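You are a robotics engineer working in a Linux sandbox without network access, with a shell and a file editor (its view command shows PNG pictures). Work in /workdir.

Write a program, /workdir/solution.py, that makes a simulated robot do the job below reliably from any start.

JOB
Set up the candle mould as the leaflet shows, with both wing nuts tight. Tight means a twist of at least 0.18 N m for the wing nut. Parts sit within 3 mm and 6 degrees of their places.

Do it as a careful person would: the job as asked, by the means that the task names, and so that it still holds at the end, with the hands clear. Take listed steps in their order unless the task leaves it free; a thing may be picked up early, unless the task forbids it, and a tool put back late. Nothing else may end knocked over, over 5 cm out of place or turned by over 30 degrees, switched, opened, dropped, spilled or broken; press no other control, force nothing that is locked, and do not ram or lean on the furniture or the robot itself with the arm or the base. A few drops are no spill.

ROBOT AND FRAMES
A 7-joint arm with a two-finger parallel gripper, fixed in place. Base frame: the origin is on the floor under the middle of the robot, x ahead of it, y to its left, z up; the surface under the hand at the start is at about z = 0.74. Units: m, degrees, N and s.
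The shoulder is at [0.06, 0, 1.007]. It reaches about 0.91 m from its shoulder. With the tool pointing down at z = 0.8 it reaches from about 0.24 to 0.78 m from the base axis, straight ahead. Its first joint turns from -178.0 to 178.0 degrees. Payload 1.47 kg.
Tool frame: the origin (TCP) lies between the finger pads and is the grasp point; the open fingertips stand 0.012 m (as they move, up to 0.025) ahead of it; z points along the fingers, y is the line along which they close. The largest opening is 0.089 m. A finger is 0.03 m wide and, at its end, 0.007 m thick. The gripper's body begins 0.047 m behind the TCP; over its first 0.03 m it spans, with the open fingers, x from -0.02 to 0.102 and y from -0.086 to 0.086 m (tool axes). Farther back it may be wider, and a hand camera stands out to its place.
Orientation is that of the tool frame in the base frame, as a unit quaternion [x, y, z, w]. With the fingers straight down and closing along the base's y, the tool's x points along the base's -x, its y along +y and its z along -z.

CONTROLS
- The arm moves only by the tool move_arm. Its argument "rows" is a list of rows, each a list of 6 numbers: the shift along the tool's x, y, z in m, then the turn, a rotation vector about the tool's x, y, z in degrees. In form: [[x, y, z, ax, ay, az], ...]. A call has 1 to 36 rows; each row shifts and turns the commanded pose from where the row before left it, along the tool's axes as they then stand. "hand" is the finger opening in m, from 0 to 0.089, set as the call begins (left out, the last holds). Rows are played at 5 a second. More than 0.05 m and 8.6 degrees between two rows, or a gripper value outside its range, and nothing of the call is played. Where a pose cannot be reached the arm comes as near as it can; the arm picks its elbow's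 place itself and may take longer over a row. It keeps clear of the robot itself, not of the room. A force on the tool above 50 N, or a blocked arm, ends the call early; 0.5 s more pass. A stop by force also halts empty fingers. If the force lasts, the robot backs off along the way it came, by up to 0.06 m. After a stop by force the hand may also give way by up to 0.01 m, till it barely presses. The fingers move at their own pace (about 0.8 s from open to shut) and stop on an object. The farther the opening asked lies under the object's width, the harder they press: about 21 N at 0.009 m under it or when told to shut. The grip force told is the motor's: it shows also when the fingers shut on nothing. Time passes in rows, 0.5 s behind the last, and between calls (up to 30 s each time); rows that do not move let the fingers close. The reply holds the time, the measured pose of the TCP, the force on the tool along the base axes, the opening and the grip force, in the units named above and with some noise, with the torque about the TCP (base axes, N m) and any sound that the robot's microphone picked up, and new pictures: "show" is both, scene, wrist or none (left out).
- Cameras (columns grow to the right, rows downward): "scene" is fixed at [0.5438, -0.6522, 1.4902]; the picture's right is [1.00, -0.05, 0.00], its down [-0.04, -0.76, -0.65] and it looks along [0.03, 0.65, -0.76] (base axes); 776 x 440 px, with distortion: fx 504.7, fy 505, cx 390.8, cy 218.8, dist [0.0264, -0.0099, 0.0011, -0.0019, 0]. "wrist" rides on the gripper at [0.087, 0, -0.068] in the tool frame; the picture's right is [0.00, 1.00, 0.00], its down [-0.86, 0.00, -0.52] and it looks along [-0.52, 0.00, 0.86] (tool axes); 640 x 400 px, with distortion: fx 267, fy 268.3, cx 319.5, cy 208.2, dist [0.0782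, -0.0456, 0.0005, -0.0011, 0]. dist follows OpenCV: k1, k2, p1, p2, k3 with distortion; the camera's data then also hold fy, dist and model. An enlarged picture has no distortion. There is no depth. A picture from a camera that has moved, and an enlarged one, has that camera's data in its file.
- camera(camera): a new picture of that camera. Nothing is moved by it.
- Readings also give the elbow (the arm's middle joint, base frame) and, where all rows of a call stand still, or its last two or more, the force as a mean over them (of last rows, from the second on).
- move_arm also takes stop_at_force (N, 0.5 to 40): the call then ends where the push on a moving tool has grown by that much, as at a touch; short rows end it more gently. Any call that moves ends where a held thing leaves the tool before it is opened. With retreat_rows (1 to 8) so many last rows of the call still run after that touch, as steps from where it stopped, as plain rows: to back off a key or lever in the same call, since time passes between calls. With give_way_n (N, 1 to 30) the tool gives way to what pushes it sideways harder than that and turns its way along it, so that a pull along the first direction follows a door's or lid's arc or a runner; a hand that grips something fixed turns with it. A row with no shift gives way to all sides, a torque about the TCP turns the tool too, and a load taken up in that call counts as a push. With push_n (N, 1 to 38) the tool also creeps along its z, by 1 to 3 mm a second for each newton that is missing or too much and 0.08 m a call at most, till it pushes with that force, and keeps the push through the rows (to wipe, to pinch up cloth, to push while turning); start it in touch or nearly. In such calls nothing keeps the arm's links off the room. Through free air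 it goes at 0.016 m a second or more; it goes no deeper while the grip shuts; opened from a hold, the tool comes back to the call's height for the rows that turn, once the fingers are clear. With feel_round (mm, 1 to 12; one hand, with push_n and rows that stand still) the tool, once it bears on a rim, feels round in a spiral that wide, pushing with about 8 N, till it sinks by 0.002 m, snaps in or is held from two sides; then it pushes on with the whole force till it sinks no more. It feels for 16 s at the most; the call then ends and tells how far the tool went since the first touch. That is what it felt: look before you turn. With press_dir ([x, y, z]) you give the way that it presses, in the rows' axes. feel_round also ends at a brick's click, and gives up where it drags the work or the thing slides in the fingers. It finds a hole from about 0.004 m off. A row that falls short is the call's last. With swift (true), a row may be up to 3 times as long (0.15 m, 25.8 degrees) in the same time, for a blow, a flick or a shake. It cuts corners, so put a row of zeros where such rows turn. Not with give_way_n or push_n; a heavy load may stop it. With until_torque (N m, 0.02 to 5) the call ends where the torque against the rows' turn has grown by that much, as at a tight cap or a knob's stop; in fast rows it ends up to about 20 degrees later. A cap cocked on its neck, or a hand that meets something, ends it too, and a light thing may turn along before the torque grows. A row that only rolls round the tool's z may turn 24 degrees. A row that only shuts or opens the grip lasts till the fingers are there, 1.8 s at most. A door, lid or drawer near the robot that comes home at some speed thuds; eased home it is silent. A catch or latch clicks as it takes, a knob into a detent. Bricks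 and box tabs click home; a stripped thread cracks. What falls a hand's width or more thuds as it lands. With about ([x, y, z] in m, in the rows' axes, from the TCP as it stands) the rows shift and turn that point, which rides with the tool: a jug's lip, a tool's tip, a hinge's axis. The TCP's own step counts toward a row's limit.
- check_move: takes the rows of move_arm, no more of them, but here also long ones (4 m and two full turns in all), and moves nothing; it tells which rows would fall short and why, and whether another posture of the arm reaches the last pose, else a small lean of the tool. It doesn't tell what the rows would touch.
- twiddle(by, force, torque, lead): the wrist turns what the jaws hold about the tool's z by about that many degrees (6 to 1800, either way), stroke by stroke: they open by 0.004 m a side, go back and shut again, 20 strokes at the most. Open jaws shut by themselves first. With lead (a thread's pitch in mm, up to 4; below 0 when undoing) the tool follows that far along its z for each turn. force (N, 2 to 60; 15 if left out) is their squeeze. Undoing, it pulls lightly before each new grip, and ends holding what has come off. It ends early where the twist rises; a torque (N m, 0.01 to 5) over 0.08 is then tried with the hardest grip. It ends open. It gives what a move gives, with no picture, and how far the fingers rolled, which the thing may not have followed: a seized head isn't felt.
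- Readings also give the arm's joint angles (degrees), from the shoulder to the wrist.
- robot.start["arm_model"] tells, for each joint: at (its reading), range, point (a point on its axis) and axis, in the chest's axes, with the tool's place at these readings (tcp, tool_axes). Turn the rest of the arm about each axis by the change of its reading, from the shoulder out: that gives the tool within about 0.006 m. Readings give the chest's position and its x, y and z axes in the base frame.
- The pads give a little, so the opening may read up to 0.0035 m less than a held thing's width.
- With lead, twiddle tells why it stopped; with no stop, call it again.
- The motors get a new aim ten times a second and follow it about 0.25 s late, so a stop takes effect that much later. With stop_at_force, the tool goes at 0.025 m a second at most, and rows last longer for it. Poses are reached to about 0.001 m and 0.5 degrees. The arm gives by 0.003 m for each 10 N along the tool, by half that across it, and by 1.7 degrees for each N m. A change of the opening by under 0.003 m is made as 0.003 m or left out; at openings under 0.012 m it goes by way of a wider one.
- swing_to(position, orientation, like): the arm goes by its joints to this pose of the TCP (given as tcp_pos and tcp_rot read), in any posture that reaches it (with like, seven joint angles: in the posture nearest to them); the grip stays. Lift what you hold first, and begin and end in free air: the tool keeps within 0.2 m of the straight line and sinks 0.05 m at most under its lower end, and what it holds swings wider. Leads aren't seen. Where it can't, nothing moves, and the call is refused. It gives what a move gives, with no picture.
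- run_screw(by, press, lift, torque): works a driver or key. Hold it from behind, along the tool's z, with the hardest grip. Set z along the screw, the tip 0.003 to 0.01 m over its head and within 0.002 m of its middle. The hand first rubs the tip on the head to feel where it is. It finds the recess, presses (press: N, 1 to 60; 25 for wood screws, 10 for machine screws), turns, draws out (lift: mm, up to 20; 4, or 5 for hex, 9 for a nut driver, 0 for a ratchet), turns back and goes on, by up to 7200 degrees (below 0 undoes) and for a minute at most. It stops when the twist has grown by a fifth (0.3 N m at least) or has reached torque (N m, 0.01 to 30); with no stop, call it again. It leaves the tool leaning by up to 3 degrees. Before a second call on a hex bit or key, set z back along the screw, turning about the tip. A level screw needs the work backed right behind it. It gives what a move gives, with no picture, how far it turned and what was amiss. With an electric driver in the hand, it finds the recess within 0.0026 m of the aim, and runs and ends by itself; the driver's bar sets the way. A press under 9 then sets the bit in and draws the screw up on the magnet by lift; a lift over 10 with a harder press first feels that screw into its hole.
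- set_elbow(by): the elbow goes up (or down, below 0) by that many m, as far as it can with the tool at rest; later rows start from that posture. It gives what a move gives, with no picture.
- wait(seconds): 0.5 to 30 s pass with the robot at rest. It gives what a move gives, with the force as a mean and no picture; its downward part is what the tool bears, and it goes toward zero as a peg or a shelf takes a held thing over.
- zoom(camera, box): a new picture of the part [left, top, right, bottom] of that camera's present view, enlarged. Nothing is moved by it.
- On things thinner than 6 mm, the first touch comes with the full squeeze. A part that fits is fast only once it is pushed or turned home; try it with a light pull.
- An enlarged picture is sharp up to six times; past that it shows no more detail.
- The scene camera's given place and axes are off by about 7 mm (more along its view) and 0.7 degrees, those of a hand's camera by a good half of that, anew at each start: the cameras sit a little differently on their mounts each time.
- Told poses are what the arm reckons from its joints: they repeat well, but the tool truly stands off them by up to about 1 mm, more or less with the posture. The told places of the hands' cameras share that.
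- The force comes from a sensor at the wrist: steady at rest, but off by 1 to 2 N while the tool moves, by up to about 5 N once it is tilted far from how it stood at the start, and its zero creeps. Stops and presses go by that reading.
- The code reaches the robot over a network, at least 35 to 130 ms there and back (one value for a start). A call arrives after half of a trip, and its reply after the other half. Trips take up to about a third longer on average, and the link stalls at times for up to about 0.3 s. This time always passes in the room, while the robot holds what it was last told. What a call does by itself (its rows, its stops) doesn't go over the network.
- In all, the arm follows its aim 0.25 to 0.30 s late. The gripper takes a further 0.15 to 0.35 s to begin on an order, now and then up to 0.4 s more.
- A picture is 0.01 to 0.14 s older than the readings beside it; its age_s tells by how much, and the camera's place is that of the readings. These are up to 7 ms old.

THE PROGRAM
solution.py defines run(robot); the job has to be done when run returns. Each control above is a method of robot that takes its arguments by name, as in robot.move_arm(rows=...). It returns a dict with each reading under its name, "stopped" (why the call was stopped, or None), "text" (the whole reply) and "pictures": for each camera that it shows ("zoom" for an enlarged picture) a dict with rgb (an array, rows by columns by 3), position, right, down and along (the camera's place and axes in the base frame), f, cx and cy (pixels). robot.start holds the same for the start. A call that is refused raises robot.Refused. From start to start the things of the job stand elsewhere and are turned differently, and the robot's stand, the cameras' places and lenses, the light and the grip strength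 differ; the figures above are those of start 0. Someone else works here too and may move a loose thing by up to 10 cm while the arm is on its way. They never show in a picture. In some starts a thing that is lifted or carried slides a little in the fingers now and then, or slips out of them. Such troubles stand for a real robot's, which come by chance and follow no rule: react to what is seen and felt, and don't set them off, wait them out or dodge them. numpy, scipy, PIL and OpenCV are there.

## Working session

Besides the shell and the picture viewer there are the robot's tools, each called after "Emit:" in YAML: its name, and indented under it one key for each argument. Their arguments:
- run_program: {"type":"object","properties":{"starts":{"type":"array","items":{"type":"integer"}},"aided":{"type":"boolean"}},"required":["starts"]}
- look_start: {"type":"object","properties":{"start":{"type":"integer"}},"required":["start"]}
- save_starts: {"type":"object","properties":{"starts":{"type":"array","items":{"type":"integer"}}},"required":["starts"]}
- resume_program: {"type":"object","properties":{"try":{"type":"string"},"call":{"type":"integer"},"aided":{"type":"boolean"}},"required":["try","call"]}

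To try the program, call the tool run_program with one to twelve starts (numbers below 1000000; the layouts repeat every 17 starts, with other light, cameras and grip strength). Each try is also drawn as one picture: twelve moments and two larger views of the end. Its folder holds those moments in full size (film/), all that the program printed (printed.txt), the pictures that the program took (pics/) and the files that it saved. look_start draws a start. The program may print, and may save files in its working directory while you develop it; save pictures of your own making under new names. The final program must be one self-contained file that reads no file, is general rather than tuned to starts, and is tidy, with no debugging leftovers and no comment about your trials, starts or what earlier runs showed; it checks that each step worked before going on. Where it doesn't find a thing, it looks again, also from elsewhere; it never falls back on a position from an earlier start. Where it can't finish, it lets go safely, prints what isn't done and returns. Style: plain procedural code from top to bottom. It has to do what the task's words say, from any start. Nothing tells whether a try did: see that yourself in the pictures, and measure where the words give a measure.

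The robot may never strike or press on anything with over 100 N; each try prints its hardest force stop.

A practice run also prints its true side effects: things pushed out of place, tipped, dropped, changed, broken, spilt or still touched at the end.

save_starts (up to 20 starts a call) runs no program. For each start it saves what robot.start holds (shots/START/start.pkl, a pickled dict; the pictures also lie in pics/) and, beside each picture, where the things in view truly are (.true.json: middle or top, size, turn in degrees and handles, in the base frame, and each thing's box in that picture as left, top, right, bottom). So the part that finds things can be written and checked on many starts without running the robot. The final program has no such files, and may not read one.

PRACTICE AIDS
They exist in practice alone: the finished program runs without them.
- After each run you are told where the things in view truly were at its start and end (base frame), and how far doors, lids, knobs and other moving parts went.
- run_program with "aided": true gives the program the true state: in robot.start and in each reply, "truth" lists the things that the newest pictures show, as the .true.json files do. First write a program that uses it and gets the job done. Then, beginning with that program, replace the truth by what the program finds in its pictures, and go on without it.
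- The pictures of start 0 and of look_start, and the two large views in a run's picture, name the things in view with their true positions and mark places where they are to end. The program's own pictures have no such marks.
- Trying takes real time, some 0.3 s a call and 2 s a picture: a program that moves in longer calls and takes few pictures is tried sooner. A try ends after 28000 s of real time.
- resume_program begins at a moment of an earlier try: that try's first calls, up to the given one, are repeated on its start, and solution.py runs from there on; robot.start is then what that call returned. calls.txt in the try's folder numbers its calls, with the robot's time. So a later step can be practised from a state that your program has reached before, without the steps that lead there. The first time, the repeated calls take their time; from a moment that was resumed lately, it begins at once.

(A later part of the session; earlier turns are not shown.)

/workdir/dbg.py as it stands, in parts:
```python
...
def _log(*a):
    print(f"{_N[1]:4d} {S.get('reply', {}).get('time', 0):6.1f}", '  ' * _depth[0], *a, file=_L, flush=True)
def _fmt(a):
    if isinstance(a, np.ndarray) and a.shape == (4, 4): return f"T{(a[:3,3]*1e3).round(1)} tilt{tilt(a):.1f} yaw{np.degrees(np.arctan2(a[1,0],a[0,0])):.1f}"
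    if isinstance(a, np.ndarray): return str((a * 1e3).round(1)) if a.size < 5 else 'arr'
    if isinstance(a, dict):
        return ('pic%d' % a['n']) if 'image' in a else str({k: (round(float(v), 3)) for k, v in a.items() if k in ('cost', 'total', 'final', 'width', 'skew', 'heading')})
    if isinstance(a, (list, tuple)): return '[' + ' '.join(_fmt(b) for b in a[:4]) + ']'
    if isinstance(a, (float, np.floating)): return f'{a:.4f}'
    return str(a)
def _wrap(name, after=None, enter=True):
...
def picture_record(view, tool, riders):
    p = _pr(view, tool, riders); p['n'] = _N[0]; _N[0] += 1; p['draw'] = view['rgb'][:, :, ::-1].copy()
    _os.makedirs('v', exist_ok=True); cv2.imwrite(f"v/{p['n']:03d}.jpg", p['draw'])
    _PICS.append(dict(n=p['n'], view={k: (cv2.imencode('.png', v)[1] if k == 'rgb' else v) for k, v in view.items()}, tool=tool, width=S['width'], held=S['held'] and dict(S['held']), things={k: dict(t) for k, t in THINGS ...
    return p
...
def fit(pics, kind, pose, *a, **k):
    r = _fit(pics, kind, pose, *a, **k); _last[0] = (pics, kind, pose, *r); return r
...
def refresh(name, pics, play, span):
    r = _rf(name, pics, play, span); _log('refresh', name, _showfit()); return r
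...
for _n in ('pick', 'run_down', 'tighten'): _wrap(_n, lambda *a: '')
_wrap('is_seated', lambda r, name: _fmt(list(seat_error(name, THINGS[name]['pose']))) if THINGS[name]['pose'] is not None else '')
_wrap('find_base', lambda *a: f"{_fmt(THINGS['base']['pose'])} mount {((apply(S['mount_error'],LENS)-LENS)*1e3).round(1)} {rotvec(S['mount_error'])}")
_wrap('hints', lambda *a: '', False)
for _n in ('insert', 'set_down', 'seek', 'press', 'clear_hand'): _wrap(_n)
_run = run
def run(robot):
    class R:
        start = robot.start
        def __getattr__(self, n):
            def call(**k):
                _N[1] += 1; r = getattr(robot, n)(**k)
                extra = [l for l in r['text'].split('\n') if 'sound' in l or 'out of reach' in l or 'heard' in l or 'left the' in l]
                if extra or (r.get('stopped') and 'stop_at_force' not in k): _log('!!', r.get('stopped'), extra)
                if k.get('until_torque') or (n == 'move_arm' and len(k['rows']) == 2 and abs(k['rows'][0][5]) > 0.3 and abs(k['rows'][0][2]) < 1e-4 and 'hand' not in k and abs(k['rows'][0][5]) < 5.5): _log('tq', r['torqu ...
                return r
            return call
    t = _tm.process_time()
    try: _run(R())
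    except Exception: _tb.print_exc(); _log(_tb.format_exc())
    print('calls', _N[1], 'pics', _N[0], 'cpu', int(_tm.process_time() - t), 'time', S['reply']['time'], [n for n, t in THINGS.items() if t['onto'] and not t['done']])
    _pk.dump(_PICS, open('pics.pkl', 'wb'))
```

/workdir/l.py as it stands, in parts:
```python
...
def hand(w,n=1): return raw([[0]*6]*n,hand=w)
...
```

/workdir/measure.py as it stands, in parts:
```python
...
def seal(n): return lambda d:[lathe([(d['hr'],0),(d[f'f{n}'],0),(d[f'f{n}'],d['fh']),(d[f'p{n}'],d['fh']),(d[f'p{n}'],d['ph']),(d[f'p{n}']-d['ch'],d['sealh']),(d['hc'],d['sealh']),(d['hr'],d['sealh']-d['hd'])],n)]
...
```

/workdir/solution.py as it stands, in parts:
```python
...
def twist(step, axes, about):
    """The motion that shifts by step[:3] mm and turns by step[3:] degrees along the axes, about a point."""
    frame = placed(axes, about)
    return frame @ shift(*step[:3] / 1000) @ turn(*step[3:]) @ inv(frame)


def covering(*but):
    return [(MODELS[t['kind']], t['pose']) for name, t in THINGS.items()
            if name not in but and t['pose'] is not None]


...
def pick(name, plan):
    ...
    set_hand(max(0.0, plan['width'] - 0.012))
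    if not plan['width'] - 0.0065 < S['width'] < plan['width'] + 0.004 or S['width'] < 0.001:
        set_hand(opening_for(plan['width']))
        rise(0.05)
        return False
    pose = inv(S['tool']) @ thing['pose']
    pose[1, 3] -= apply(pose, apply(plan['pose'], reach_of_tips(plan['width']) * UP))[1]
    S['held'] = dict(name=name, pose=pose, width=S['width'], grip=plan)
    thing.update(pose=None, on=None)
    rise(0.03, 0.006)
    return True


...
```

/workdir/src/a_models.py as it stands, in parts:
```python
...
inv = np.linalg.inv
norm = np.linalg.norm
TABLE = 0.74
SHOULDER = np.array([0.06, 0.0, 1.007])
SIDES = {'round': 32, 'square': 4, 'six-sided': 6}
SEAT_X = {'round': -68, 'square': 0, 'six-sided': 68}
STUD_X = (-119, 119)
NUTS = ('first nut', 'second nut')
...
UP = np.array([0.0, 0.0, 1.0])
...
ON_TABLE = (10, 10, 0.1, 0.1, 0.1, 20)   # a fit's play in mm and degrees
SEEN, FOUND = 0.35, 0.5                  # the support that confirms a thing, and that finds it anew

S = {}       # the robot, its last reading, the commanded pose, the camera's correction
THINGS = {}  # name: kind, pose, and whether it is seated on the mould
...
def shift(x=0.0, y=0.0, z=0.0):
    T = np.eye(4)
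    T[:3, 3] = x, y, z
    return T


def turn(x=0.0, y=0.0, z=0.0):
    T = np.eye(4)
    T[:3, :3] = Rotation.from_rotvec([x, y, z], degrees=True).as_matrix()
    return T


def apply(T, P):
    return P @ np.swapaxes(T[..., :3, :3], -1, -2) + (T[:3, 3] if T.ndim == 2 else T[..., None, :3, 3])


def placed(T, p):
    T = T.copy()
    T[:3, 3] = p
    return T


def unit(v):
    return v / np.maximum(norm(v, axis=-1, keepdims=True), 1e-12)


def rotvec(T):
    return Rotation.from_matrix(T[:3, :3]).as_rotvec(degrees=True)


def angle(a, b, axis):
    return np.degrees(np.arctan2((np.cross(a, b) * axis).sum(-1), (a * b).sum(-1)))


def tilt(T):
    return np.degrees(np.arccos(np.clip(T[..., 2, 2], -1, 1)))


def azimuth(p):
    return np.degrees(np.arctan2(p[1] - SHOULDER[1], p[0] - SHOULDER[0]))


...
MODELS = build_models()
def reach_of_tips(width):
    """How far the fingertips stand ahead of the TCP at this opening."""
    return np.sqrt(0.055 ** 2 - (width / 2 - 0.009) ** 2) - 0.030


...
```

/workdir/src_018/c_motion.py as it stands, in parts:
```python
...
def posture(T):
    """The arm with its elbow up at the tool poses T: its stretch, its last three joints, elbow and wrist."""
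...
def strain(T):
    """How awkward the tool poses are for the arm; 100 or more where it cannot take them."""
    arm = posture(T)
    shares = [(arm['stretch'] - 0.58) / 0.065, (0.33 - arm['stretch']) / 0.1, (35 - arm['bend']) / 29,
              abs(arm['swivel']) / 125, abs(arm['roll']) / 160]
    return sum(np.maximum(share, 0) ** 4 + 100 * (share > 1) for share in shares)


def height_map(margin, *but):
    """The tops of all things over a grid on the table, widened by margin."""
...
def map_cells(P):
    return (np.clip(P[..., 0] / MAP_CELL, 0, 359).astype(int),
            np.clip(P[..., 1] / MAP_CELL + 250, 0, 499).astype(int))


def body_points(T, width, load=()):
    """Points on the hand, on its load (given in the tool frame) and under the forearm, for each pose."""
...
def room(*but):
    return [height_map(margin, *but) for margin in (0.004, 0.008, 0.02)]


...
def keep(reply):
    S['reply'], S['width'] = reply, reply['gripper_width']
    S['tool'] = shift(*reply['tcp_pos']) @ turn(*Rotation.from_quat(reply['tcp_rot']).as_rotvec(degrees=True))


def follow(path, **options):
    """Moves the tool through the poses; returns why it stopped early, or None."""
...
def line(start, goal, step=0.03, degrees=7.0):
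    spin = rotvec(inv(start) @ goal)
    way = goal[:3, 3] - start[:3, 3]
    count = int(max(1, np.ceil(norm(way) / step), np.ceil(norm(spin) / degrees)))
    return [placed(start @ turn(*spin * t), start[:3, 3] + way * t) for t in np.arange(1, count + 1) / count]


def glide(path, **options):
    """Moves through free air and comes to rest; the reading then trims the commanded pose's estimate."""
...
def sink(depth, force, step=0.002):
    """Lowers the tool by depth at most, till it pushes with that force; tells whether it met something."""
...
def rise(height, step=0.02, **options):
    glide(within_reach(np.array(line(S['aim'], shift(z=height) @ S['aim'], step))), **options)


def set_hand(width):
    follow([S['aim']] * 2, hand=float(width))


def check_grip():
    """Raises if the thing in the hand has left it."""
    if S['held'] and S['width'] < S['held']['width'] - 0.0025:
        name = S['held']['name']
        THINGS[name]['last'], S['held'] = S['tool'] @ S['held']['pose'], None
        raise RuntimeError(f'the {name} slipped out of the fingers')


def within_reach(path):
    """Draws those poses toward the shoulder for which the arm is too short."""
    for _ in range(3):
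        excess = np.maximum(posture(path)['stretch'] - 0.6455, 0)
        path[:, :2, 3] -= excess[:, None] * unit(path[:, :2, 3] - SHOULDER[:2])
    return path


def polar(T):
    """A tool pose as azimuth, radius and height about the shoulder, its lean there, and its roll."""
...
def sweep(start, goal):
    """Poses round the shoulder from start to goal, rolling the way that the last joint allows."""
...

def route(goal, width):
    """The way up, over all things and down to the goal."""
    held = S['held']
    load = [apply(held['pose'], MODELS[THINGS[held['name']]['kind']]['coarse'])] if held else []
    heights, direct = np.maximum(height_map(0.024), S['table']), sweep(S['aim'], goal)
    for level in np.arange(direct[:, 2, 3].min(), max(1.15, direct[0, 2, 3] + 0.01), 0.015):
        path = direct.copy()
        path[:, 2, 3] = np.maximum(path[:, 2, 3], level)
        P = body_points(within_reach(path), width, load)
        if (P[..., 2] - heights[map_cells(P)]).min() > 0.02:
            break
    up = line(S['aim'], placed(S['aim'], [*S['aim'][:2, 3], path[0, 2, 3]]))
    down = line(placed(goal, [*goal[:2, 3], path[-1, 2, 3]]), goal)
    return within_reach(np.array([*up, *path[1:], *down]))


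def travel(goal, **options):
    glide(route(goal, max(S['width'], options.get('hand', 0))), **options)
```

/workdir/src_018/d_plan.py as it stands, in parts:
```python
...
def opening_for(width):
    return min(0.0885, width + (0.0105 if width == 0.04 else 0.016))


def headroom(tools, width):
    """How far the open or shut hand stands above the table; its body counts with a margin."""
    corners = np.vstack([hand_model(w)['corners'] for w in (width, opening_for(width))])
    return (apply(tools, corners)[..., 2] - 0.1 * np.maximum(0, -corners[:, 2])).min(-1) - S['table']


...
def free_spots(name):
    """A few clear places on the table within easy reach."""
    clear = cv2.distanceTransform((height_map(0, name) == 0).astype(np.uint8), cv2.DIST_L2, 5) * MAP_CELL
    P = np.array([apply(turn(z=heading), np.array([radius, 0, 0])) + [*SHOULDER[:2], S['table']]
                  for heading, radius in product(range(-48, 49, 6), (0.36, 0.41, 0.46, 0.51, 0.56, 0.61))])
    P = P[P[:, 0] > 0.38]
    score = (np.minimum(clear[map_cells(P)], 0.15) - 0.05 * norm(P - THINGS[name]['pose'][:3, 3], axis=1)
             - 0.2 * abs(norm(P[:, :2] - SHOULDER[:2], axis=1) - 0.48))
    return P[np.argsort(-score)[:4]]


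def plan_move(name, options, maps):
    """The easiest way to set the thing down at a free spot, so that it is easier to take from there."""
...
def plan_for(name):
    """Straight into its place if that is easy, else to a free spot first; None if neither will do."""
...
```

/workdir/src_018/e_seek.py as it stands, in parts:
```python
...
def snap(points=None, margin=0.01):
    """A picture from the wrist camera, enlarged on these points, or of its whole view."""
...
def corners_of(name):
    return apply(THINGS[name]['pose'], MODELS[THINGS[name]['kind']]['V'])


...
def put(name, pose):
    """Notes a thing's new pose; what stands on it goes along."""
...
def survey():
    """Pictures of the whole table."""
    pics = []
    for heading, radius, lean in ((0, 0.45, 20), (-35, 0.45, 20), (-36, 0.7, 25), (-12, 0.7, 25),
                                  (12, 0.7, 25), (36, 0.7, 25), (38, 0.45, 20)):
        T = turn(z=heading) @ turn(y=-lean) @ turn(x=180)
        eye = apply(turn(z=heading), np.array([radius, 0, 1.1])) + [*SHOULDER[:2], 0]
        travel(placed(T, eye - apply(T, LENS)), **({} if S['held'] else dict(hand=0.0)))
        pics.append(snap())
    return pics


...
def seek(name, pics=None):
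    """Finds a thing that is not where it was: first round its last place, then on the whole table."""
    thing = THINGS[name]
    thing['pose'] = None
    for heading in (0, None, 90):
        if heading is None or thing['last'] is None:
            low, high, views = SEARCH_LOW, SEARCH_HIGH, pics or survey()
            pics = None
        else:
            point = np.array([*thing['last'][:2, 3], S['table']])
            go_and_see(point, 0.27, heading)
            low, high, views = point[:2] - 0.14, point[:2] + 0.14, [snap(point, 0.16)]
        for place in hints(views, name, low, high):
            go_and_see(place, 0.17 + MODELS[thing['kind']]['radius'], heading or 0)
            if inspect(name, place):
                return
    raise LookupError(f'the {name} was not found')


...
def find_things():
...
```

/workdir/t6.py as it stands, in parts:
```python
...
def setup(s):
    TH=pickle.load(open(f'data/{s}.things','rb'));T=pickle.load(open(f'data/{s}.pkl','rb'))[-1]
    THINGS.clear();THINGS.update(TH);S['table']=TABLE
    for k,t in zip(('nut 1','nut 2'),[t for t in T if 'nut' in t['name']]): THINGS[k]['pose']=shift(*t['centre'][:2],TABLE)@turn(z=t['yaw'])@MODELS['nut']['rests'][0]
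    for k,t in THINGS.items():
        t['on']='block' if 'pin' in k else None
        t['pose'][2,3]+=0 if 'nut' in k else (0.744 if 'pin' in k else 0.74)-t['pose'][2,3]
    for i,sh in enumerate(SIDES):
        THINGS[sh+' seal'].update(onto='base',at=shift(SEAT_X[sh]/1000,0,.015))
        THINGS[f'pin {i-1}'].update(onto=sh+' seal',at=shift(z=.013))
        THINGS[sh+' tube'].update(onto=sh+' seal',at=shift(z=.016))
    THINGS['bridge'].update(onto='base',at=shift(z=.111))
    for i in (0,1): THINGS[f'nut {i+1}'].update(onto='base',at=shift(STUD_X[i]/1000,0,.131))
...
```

```bash
cd /workdir
cat > src/f_task.py <<'E'


# ---------------------------------------------------------------- picking up and setting down

def sight(name):
    """Checks from the hand's present place that the thing is still there; if it is not, finds it again."""
    thing = THINGS[name]
    play, span = (10, 10, 0.2, 4, 4, 20) if thing['kind'] == 'nut' else ON_TABLE, 0.005
    if thing['on'] == 'block':
        play, span = (0.7, 0.7, 0.5, 1.5, 1.5, 0.1), 0.002
        if not refresh('block', [snap(corners_of('block'))], ON_TABLE, 0.005):
            seek('block')
            return False
    pics = [snap(corners_of(name), 0.015)]
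    if refresh(name, pics, play, span) and refresh(name, pics, play, 0.0015):
        return True
    seek(name)
    return False


def pick(name, plan):
    """Takes the thing with the planned grip; tells whether it is in the hand."""
    thing = THINGS[name]
    planned = thing['pose']
    travel(shift(z=0.05) @ planned @ plan['pose'], hand=opening_for(plan['width']))
    if not sight(name):
        return False
    if 'round' in thing['kind'] or thing['kind'] == 'pin':
        thing['pose'] = thing['pose'] @ turn(z=rotvec(inv(thing['pose']) @ planned)[2])
    if norm(thing['pose'][:3, 3] - planned[:3, 3]) > 0.008 or norm(rotvec(inv(planned) @ thing['pose'])) > 8:
        return False
    tool = thing['pose'] @ plan['pose']
    low = thing['kind'] in ('nut', 'pin') and headroom(tool, plan['width']) < 0.003
    glide(line(S['aim'], shift(z=0.03) @ tool))
    if sink(0.026 if low else 0.03, 6, 0.005) and S['tool'][2, 3] > tool[2, 3] + 0.005:
        rise(0.04)
        return False
    if low:
        sink(0.01, 2.5, 0.001)
    set_hand(max(0.0, plan['width'] - 0.012))
    if not max(0.002, plan['width'] - 0.0065) < S['width'] < plan['width'] + 0.004:
        set_hand(opening_for(plan['width']))
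        rise(0.05)
        return False
    pose = inv(S['tool']) @ thing['pose']
    pose[1, 3] -= apply(pose, apply(plan['pose'], reach_of_tips(plan['width']) * UP))[1]
    S['held'] = dict(name=name, pose=pose, width=S['width'], grip=plan)
    thing.update(pose=None, on=None)
    rise(0.03, 0.006)
    return True


def load_corners():
    return apply(S['tool'] @ S['held']['pose'], MODELS[THINGS[S['held']['name']]['kind']]['V'])


def measure_load(pic):
    """Finds anew how the thing lies in the hand, where it may have slid; the grip narrows a seal."""
    held = S['held']
    kind, tool = THINGS[held['name']]['kind'], pic['tool']
    squash = np.diag([1, min(1, (S['width'] + 0.0005) / held['grip']['width']) if 'seal' in kind else 1, 1, 1])
    bare, covers = [dict(pic, riders=pic['riders'][:1])], covering()
    play = (3, 0.5, 2, 8 if held['grip']['skew'] else 1, 6, 2)
    pad, fits = (reach_of_tips(S['width']) - 0.008) * UP, []
    for x, z, pitch in product((0, -5, 5), (0, 5), (0, -10, 10)):
        start = tool @ squash @ twist(np.array([x, 0, z, 0, pitch, 0]), np.eye(4), pad) @ held['pose']
        fits.append(fit(bare, kind, start, play, 0.003, covers, tool))
        if fits[0][1] > SURE:
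            break
    pose, share = fit(bare, kind, max(fits, key=lambda f: f[1])[0], play, 0.001, covers, tool)
    if share > SEEN:
        pose = inv(tool) @ pose
        held['pose'] = placed(turn(*rotvec(inv(squash) @ pose)), pose[:3, 3])
        pic['riders'][1] = MODELS[kind], tool @ held['pose']
    return share > SEEN


def let_go():
    held, S['held'] = S['held'], None
    put(held['name'], S['tool'] @ held['pose'])
    set_hand(opening_for(held['grip']['width']))


def set_down(spot):
    """Sets the held thing on the table at that pose."""
    name = S['held']['name']
    travel(shift(z=0.025) @ spot @ inv(S['held']['pose']))
    measure_load(snap(load_corners()))
    tool = spot @ inv(S['held']['pose'])
    if strain(tool) < 100 and headroom(tool, S['held']['grip']['width']) > -0.002:
        glide(line(S['aim'], shift(z=0.008) @ tool))
    sink(0.04, 3)
    check_grip()
    let_go()
    put(name, placed(spot, [*THINGS[name]['pose'][:2, 3], spot[2, 3]]))
    rise(0.05)


def put_aside():
    """Empties the hand: the thing goes to a free spot, as gently as its grip allows."""
    held = S['held']
    plan = plan_move(held['name'], [dict(held['grip'], pose=inv(held['pose']), cost=0)], room())
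    pose = S['tool'] @ held['pose']
    foot = pose[2, 3] - load_corners()[:, 2].min()
    set_down(plan['spot'] if plan else placed(pose, free_spots(held['name'])[0] + foot * UP))


# ---------------------------------------------------------------- putting things into their places

def seat_error(name):
    """How far a thing is from its place: sideways and upward in metres, and its tilt."""
    thing = THINGS[name]
    off = inv(THINGS[thing['onto']]['pose'] @ thing['at']) @ thing['pose']
    return norm(off[:2, 3]), off[2, 3], tilt(off)


def centre_on_stud(name, pics):
    """Trims the base's noted pose so that it is exact at the top of this nut's stud."""
    stud = THINGS['base']['pose'] @ shift(x=THINGS[name]['at'][0, 3])
    pose, share = fit(pics, 'stud', stud, (1, 1, 0.01, 0.01, 0.01, 0.01), 0.001, covering('base'))
    if share > SEEN:
        put('base', pose @ inv(stud) @ THINGS['base']['pose'])


def line_up(name, seat, gap, pics):
    """Holds the thing gap above its way in, and measures both it and what it goes onto."""
    thing = THINGS[name]
    for _ in range(3):
        goal = THINGS[thing['onto']]['pose'] @ seat
        tool = shift(z=thing['entry'] + gap) @ goal @ inv(S['held']['pose'])
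        if strain(tool) >= 100:
            break
        if norm(tool[:2, 3] - S['aim'][:2, 3]) > 0.015:
            travel(tool)
        else:
            glide(line(S['aim'], tool))
        way_in = apply(goal, np.array([0 * UP, thing['entry'] * UP]))
        pics.append(snap(np.vstack([load_corners(), way_in]), min(gap, 0.02)))
        if not measure_load(pics[-1]):
            pics.pop()
        elif refresh(thing['onto'], pics, (1, 1, 0.4, 0.05, 0.05, 0.3), 0.002):
            if name in NUTS:
                centre_on_stud(name, pics)
            return
        else:
            pics.clear()
            seek('base')
    raise RuntimeError(f'the {name} could not be lined up')


def insert(name, seat):
    """Lowers the held thing into its place, feeling whether it goes in, and lets go of it."""
    thing, pics = THINGS[name], []
    line_up(name, seat, 0.032, pics)
    for nudge in ((0, 0), (0, 0), (1, 0), (-1, 0), (0, 1), (0, -1), (2, 0), (-2, 0)):
        line_up(name, seat, 0.02 if name in NUTS else 0.012, pics)
        tool = THINGS[thing['onto']]['pose'] @ seat @ inv(S['held']['pose'])
        tool = shift(*0.0007 * np.array(nudge) @ [unit(tool[:2, 0]), unit(tool[:2, 1])]) @ tool
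        glide(line(S['aim'], shift(z=thing['entry'] + 0.002) @ tool, 0.005))
        sink(thing['entry'] + 0.005, 4, 0.0015)
        check_grip()
        if 0.001 < S['tool'][2, 3] - tool[2, 3] < thing['entry'] - 0.0015 and name not in NUTS:
            sink(S['tool'][2, 3] - tool[2, 3] + thing['push'] / 1500, thing['push'], 0.002)
            check_grip()
        left = S['tool'][2, 3] - tool[2, 3]
        if left < thing['slack']:
            let_go()
            thing['on'] = thing['onto']
            put(name, shift(z=max(0, left)) @ THINGS[thing['onto']]['pose'] @ seat)
            rise(0.04)
            return
        rise(max(0.002, thing['entry'] + 0.006 - left), 0.005)
    raise RuntimeError(f'the {name} did not go in')


def press(name, force):
    """Presses a seal or a tube home with the fingertips; the aim draws inward as the loaded arm gives outward."""
    width = 0.0 if 'seal' in name else 0.036
    top = [*THINGS[name]['pose'][:2, 3], corners_of(name)[:, 2].max() + reach_of_tips(width)]
    tool = placed(turn(z=angle(np.array([1, 0, 0]), S['aim'][:3, 0], UP)) @ turn(x=180), top)
    glide(line(S['aim'], shift(z=0.015) @ tool), hand=width)
    sink(0.02, 4, 0.003)
    way = force / 1200 * np.array([*-0.25 * unit(tool[:2, 3] - SHOULDER[:2]), -1])
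    follow(line(S['aim'], shift(*way) @ S['aim'], 0.0025), stop_at_force=force)
    glide(line(S['aim'], shift(z=0.01) @ tool, 0.01))
    rise(0.03, hand=0.062)


def look_over(name):
    """Looks at a thing on the mould and notes where it truly is; tells whether it was seen."""
    thing = THINGS[name]
    pics = [snap(corners_of(name), 0.02)]
    refresh(thing['onto'], pics, (0.5, 0.5, 0.3, 0.05, 0.05, 0.2), 0.0015)
    play = (0.7, 0.7, 3, 2, 2, 10 if name in NUTS else 2)
    return refresh(name, pics, play, 0.005) and refresh(name, pics, play, 0.0015)


def settle(name):
    """Checks a thing that was let go in its place, and presses it home if it stands high."""
    for force in (22, 36, 36, None):
        if not look_over(name):
            THINGS[name].update(pose=None, on=None)
            raise RuntimeError(f'the {name} is not where it was put')
        aside, above, lean = seat_error(name)
        if aside < 0.0025 and above < (0.003 if name in NUTS else 0.0013) and lean < (8 if name in NUTS else 3):
            THINGS[name]['done'] = True
            return
        if not force or aside > 0.0025 or not ('seal' in name or 'tube' in name):
            break
        press(name, force)
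    raise RuntimeError(f'the {name} does not sit right')


def do_step(names):
    """Puts these things into their places, the easiest first."""
    for _ in range(6 + 6 * len(names)):
        todo = [name for name in names if not THINGS[name]['done']]
        if not todo:
            return
        try:
            if S['held']:
                put_aside()
            for name in todo:
                if THINGS[name]['pose'] is None:
                    seek(name)
            plans = {name: plan for name in todo if (plan := plan_for(name))}
            if not plans:
                raise LookupError(f'the {todo[0]} lies where the hand cannot take it')
            name = min(plans, key=lambda name: plans[name]['cost'])
            if not pick(name, plans[name]):
                continue
            if plans[name]['final']:
                insert(name, plans[name]['seat'])
                settle(name)
            else:
                set_down(plans[name]['spot'])
        except RuntimeError as trouble:
            print('trying again:', trouble)
    if not all(THINGS[name]['done'] for name in names):
        raise LookupError('too many tries went wrong')


# ---------------------------------------------------------------- the wing nuts

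def over_nut(name, height, roll):
    """The upright tool over a nut's stud, with its TCP height above the bridge's top."""
    p = apply(THINGS['base']['pose'] @ THINGS[name]['at'], (height - 0.006) * UP)
    return placed(turn(z=azimuth(p)) @ turn(x=180) @ turn(z=roll), p)


def see_nut(name):
    """Looks at a nut on its stud: the tool's roll that closes along its wings, and how far it has yet to go down."""
    thing = THINGS[name]
    travel(over_nut(name, 0.065, 0), hand=0.054)
    pics = [snap(corners_of(name), 0.012)]
    refresh('base', pics, (0.7, 0.7, 0.3, 0.05, 0.05, 0.2), 0.002)
    for yaws, span, play in ((range(0, 180, 20), 0.004, 0.2), ([0], 0.002, 0.01)):
        seat = THINGS['base']['pose'] @ thing['at']
        start = seat @ shift(z=seat_error(name)[1]) @ turn(z=angle(seat[:3, 0], thing['pose'][:3, 0], UP))
        pose, share = max((fit(pics, 'nut', start @ turn(z=yaw), (play, play, 3, 0.2, 0.2, 15), span, covering(name))
                           for yaw in yaws), key=lambda f: f[1])
        put(name, pose)
        centre_on_stud(name, pics)
    if share < SEEN:
        thing.update(pose=None, on=None, done=False)
        raise RuntimeError(f'the {name} is not on its stud')
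    return angle(over_nut(name, 0, 0)[:3, 1], pose[:3, 0], -UP), seat_error(name)[1] + 0.006


def rolls(degrees, step, lead=0.0):
    """Poses that roll the tool about its z, following a thread of this lead."""
    angles = np.linspace(0, degrees, int(abs(degrees) / step) + 2)[1:]
    return [S['aim'] @ shift(z=lead * a / 360) @ turn(z=a) for a in angles]


def reach_nut(name, height, roll, opening):
    """Lowers the open fingers round a nut; tells whether they got there."""
    follow(rolls(roll - polar(S['aim'])[5], 23), hand=opening)
    tool = over_nut(name, height, roll)
    glide(line(S['aim'], shift(z=0.02) @ tool))
    return not sink(0.02, 5, 0.004) or S['tool'][2, 3] < tool[2, 3] + 0.002


def run_down(name, roll, strokes):
    """Spins the free nut down by its wing tips, half a turn a stroke."""
    roll = (roll + 150) % 180 - 150
    if reach_nut(name, 0.0315, roll, 0.054):
        for stroke in range(strokes):
            if stroke:
                follow([S['aim']] * 3 + rolls(-180, 23, PITCH), hand=0.054)
            set_hand(0.028)
            if S['width'] < 0.036 or follow(rolls(180 if stroke else 90 - roll, 23, PITCH), until_torque=0.15):
                break
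    set_hand(0.054)
    rise(0.025)


def tighten(name, roll):
    """Takes the nut by the flats of its wings and turns it on; returns the twist that it then withstands."""
    held = 0.0
    if reach_nut(name, 0.0122 + reach_of_tips(0.0045), (roll + 90 + 150) % 180 - 150, 0.018):
        set_hand(0.0)
        rest = S['reply']['torque'][2]
        if S['width'] > 0.003 and follow(rolls(125, 3.5, PITCH), until_torque=TWIST):
            follow([S['aim'] @ turn(z=2)] * 3)
            held = S['reply']['torque'][2] - rest
    set_hand(0.02)
    rise(0.025)
    return held


def fasten():
    """Brings both nuts down by turns, so that the bridge stays level, till each has twice withstood the twist."""
    heights = dict.fromkeys(NUTS, 1.0)
    for _ in range(24):
        loose = [name for name in NUTS if THINGS[name]['tight'] < 2]
        if not loose:
            return
        name = max(loose, key=lambda name: heights[name] - THINGS[name]['tight'])
        try:
            do_step(NUTS)
            roll, heights[name] = see_nut(name)
            strokes = int((heights[name] - 0.0005) / (PITCH / 2))
            if strokes > 0:
                run_down(name, roll, strokes)
                heights[name] -= strokes * PITCH / 2 - 0.0002
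            else:
                THINGS[name]['tight'] += tighten(name, roll) > 0.22
                heights[name] -= PITCH / 3
        except RuntimeError as trouble:
            print('trying again:', trouble)
    raise LookupError('the nuts could not be tightened')


# ---------------------------------------------------------------- the job

def list_things():
    """Every part with what it goes onto and where. entry is the height above that at which its way in begins,
    slack what may be left of it when the hand lets go, and push the force that it may take."""
    def add(name, kind, onto=None, x=0, z=0, entry=0, slack=0, push=0):
        THINGS[name] = dict(kind=kind, pose=None, last=None, on=None, done=False, tight=0, onto=onto, push=push,
                            at=shift(x / 1000, 0, z / 1000), entry=entry / 1000, slack=slack / 1000)

    THINGS.clear()
    for name in ('base', 'leaflet', 'block'):
        add(name, name)
    for shape in SIDES:
        add(f'{shape} seal', f'{shape} seal', 'base', SEAT_X[shape], 15, 6.2, 4.9, 16)
        add(f'{shape} pin', 'pin', f'{shape} seal', 0, 13, 12, 1.5, 20)
        add(f'{shape} tube', f'{shape} tube', f'{shape} seal', 0, 16, 9, 6, 16)
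    add('bridge', 'bridge', 'base', 0, 111, 28, 2, 8)
    for name, x in zip(NUTS, STUD_X):
        add(name, 'nut', 'base', x, 131, 8, 3.5)


def run(robot):
    list_things()
    S.update(robot=robot, held=None, table=TABLE, mount_error=np.eye(4))
    keep(robot.start)
    S['lens'] = picture_record(robot.start['pictures']['wrist'], S['tool'], [])
    home = shift(0.5, 0, 1.05) @ turn(x=180)
    keep(robot.swing_to(position=[0.5, 0, 1.05], orientation=[1, 0, 0, 0], like=[0, 0, 0, 100, 0, 78, 0]))
    S['aim'] = S['tool']
    try:
        find_things()
        for part in ('seal', 'pin', 'tube', 'bridge', 'nut'):
            do_step([name for name in THINGS if part in name])
        fasten()
        travel(home)
    except (LookupError, RuntimeError) as trouble:
        print('not finished:', trouble)
E
python - <<'E'
p='/workdir/src/a_models.py';s=open(p).read()
s=s.replace("""SEEN, FOUND = 0.35, 0.5                  # the support that confirms a thing, and that finds it anew
""","""SEEN, FOUND, SURE = 0.4, 0.5, 0.65       # a picture's support that confirms a thing, finds it anew, ends all doubt
PITCH = 0.001                            # the studs' thread
TWIST = 0.48                             # N m to which the nuts are turned
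""")
open(p,'w').write(s)
p='/workdir/src/c_motion.py';s=open(p).read()
a=s.index("def route(")
s=s[:a]+'''def route(goal, width):
    """The way up, and the way over all things and down to the goal."""
    held = S['held']
    load = [apply(held['pose'], MODELS[THINGS[held['name']]['kind']]['coarse'])] if held else []
    heights, direct = np.maximum(height_map(0.024), S['table']), sweep(S['aim'], goal)
    for level in np.arange(direct[:, 2, 3].min(), max(1.15, direct[0, 2, 3] + 0.01), 0.015):
        path = direct.copy()
        path[:, 2, 3] = np.maximum(path[:, 2, 3], level)
        P = body_points(within_reach(path), width, load)
        if (P[..., 2] - heights[map_cells(P)]).min() > 0.02:
            break
    up = line(S['aim'], placed(S['aim'], [*S['aim'][:2, 3], path[0, 2, 3]]))
    down = line(placed(goal, [*goal[:2, 3], path[-1, 2, 3]]), goal)
    return within_reach(np.array(up)), within_reach(np.array([*path[1:], *down]))


def travel(goal, hand=None):
    """Takes the tool to the goal; the opening changes and the elbow is raised once the hand is clear."""
    up, onward = route(goal, max(S['width'], hand or 0))
    sag = posture(S['aim'])['elbow'][2] - S['reply']['elbow'][2]
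    if sag < 0.012 and (hand is None or abs(hand - S['width']) < 0.003):
        glide([*up, *onward])
        return
    if norm(up[-1][:3, 3] - S['aim'][:3, 3]) > 0.001:
        glide(up)
    if sag >= 0.012:
        keep(S['robot'].set_elbow(by=float(sag) + 0.01))
    glide([*onward, *[goal] * (5 - len(onward))], **({} if hand is None else dict(hand=hand)))
'''
open(p,'w').write(s)
p='/workdir/src/e_seek.py';s=open(p).read()
s=s.replace("**({} if S['held'] else dict(hand=0.0)))","None if S['held'] else 0.0)")
s=s.replace("""    thing['pose'] = None
    for heading""","""    thing.update(pose=None, on=None)
    for heading""")
open(p,'w').write(s)
p='/workdir/src/d_plan.py';s=open(p).read()
s=s.replace("norm(P - THINGS[name]['pose'][:3, 3], axis=1)","norm(P - THINGS[name]['last'][:3, 3], axis=1)")
open(p,'w').write(s)
p='/workdir/dbg.py';s=open(p).read()
s=s.replace("""_wrap('is_seated', lambda r, name: _fmt(list(seat_error(name, THINGS[name]['pose']))) if THINGS[name]['pose'] is not None else '')""","""_wrap('look_over', lambda r, name: _fmt(list(seat_error(name))) if THINGS[name]['pose'] is not None else '', False)
_wrap('centre_on_stud', _showfit, False)""")
s=s.replace("'clear_hand'","'put_aside'")
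s=s.replace("                if extra or","                if n == 'set_elbow': _log('elbow', k, r['joint angles'], r['elbow'])\n                if extra or")
s=s.replace("len(k['rows']) == 2 and abs","len(k['rows']) == 3 and abs(k['rows'][1][5]) < 1e-3 and abs")
s=s.replace("if not t['done']","if not t['done']").replace("""if t['onto'] and not t['done']])""","""if t['onto'] and not t['done']], [THINGS[n]['tight'] for n in NUTS])""")
s=s.replace("_wrap('hints'","_pp = print\ndef print(*a, **k):\n    _pp(*a, **k)\n    if 'file' not in k: _log('PRINT', *a)\n_wrap('hints'")
open(p,'w').write(s)
E
sed -i "s/t\['on'\]='block' if 'pin' in k else None/t['on']='block' if 'pin' in k else None;t['last']=t['pose']/" t6.py
sh build.sh dbg; python -m pyflakes solution.py 2>&1 | head; grep -m2 "elbow" runs/018_start0/pics/*.json | head -2; python - <<'E'
exec(open('/workdir/solution.py').read().split('# ================= debugging')[0])
print(posture(shift(0.4522,-0.1008,1.0284)@turn(x=180))['elbow'], posture(shift(0.5,0,1.05)@turn(x=180))['elbow'])
E
grep -h -m3 "elbow" runs/00[2-9]_start0/printed.txt | cut -c1-200 | head -5
```

```text
1424 solution.py
python3.13: No module named pyflakes
[0.03957268 0.00525006 1.30395193] [7.28784197e-02 8.17777958e-19 1.30442131e+00]
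{'stopped': None, 'text': 'time: 0.0\ntcp_pos: [0.4522, -0.1008, 1.0284]\ntcp_rot: [0.0, 1.0, 0.001, 0.0]\nft_force: [0.0, 0.0, 0.0]\ntorque: [0.0, 0.0, 0.0]\ngripper_width: 0.0887\ngrip_force: 0.1\nj
elbow: [0.213, 0.1519, 1.2121]
elbow: [0.2271, 0.2389, 1.0669]
elbow: [0.2169, 0.2051, 1.1549]
elbow: [0.3349, -0.0019, 1.122]
```

```bash
cd /workdir && ls && wc -l src/*
```

```text
build.sh
cal.pkl
data
dbg.py
dims.json
e1.py
exp1.py
exp2.py
l.py
lay.py
lay2.py
lay_a.png
lay_b.png
layouts.json
lib0.py
m.png
m1.py
m2.py
measure.py
mont.py
o1.txt
o2.txt
pics
res.py
runs
sheet.py
shots
solution.py
src
src_018
start0
t1.py
t2.py
t3.py
t4.py
t5.py
t6.py
tq.sh
tv.py
vis0.py
  202 src/a_models.py
  261 src/b_vision.py
  195 src/c_motion.py
  145 src/d_plan.py
  171 src/e_seek.py
  371 src/f_task.py
 1345 total
```

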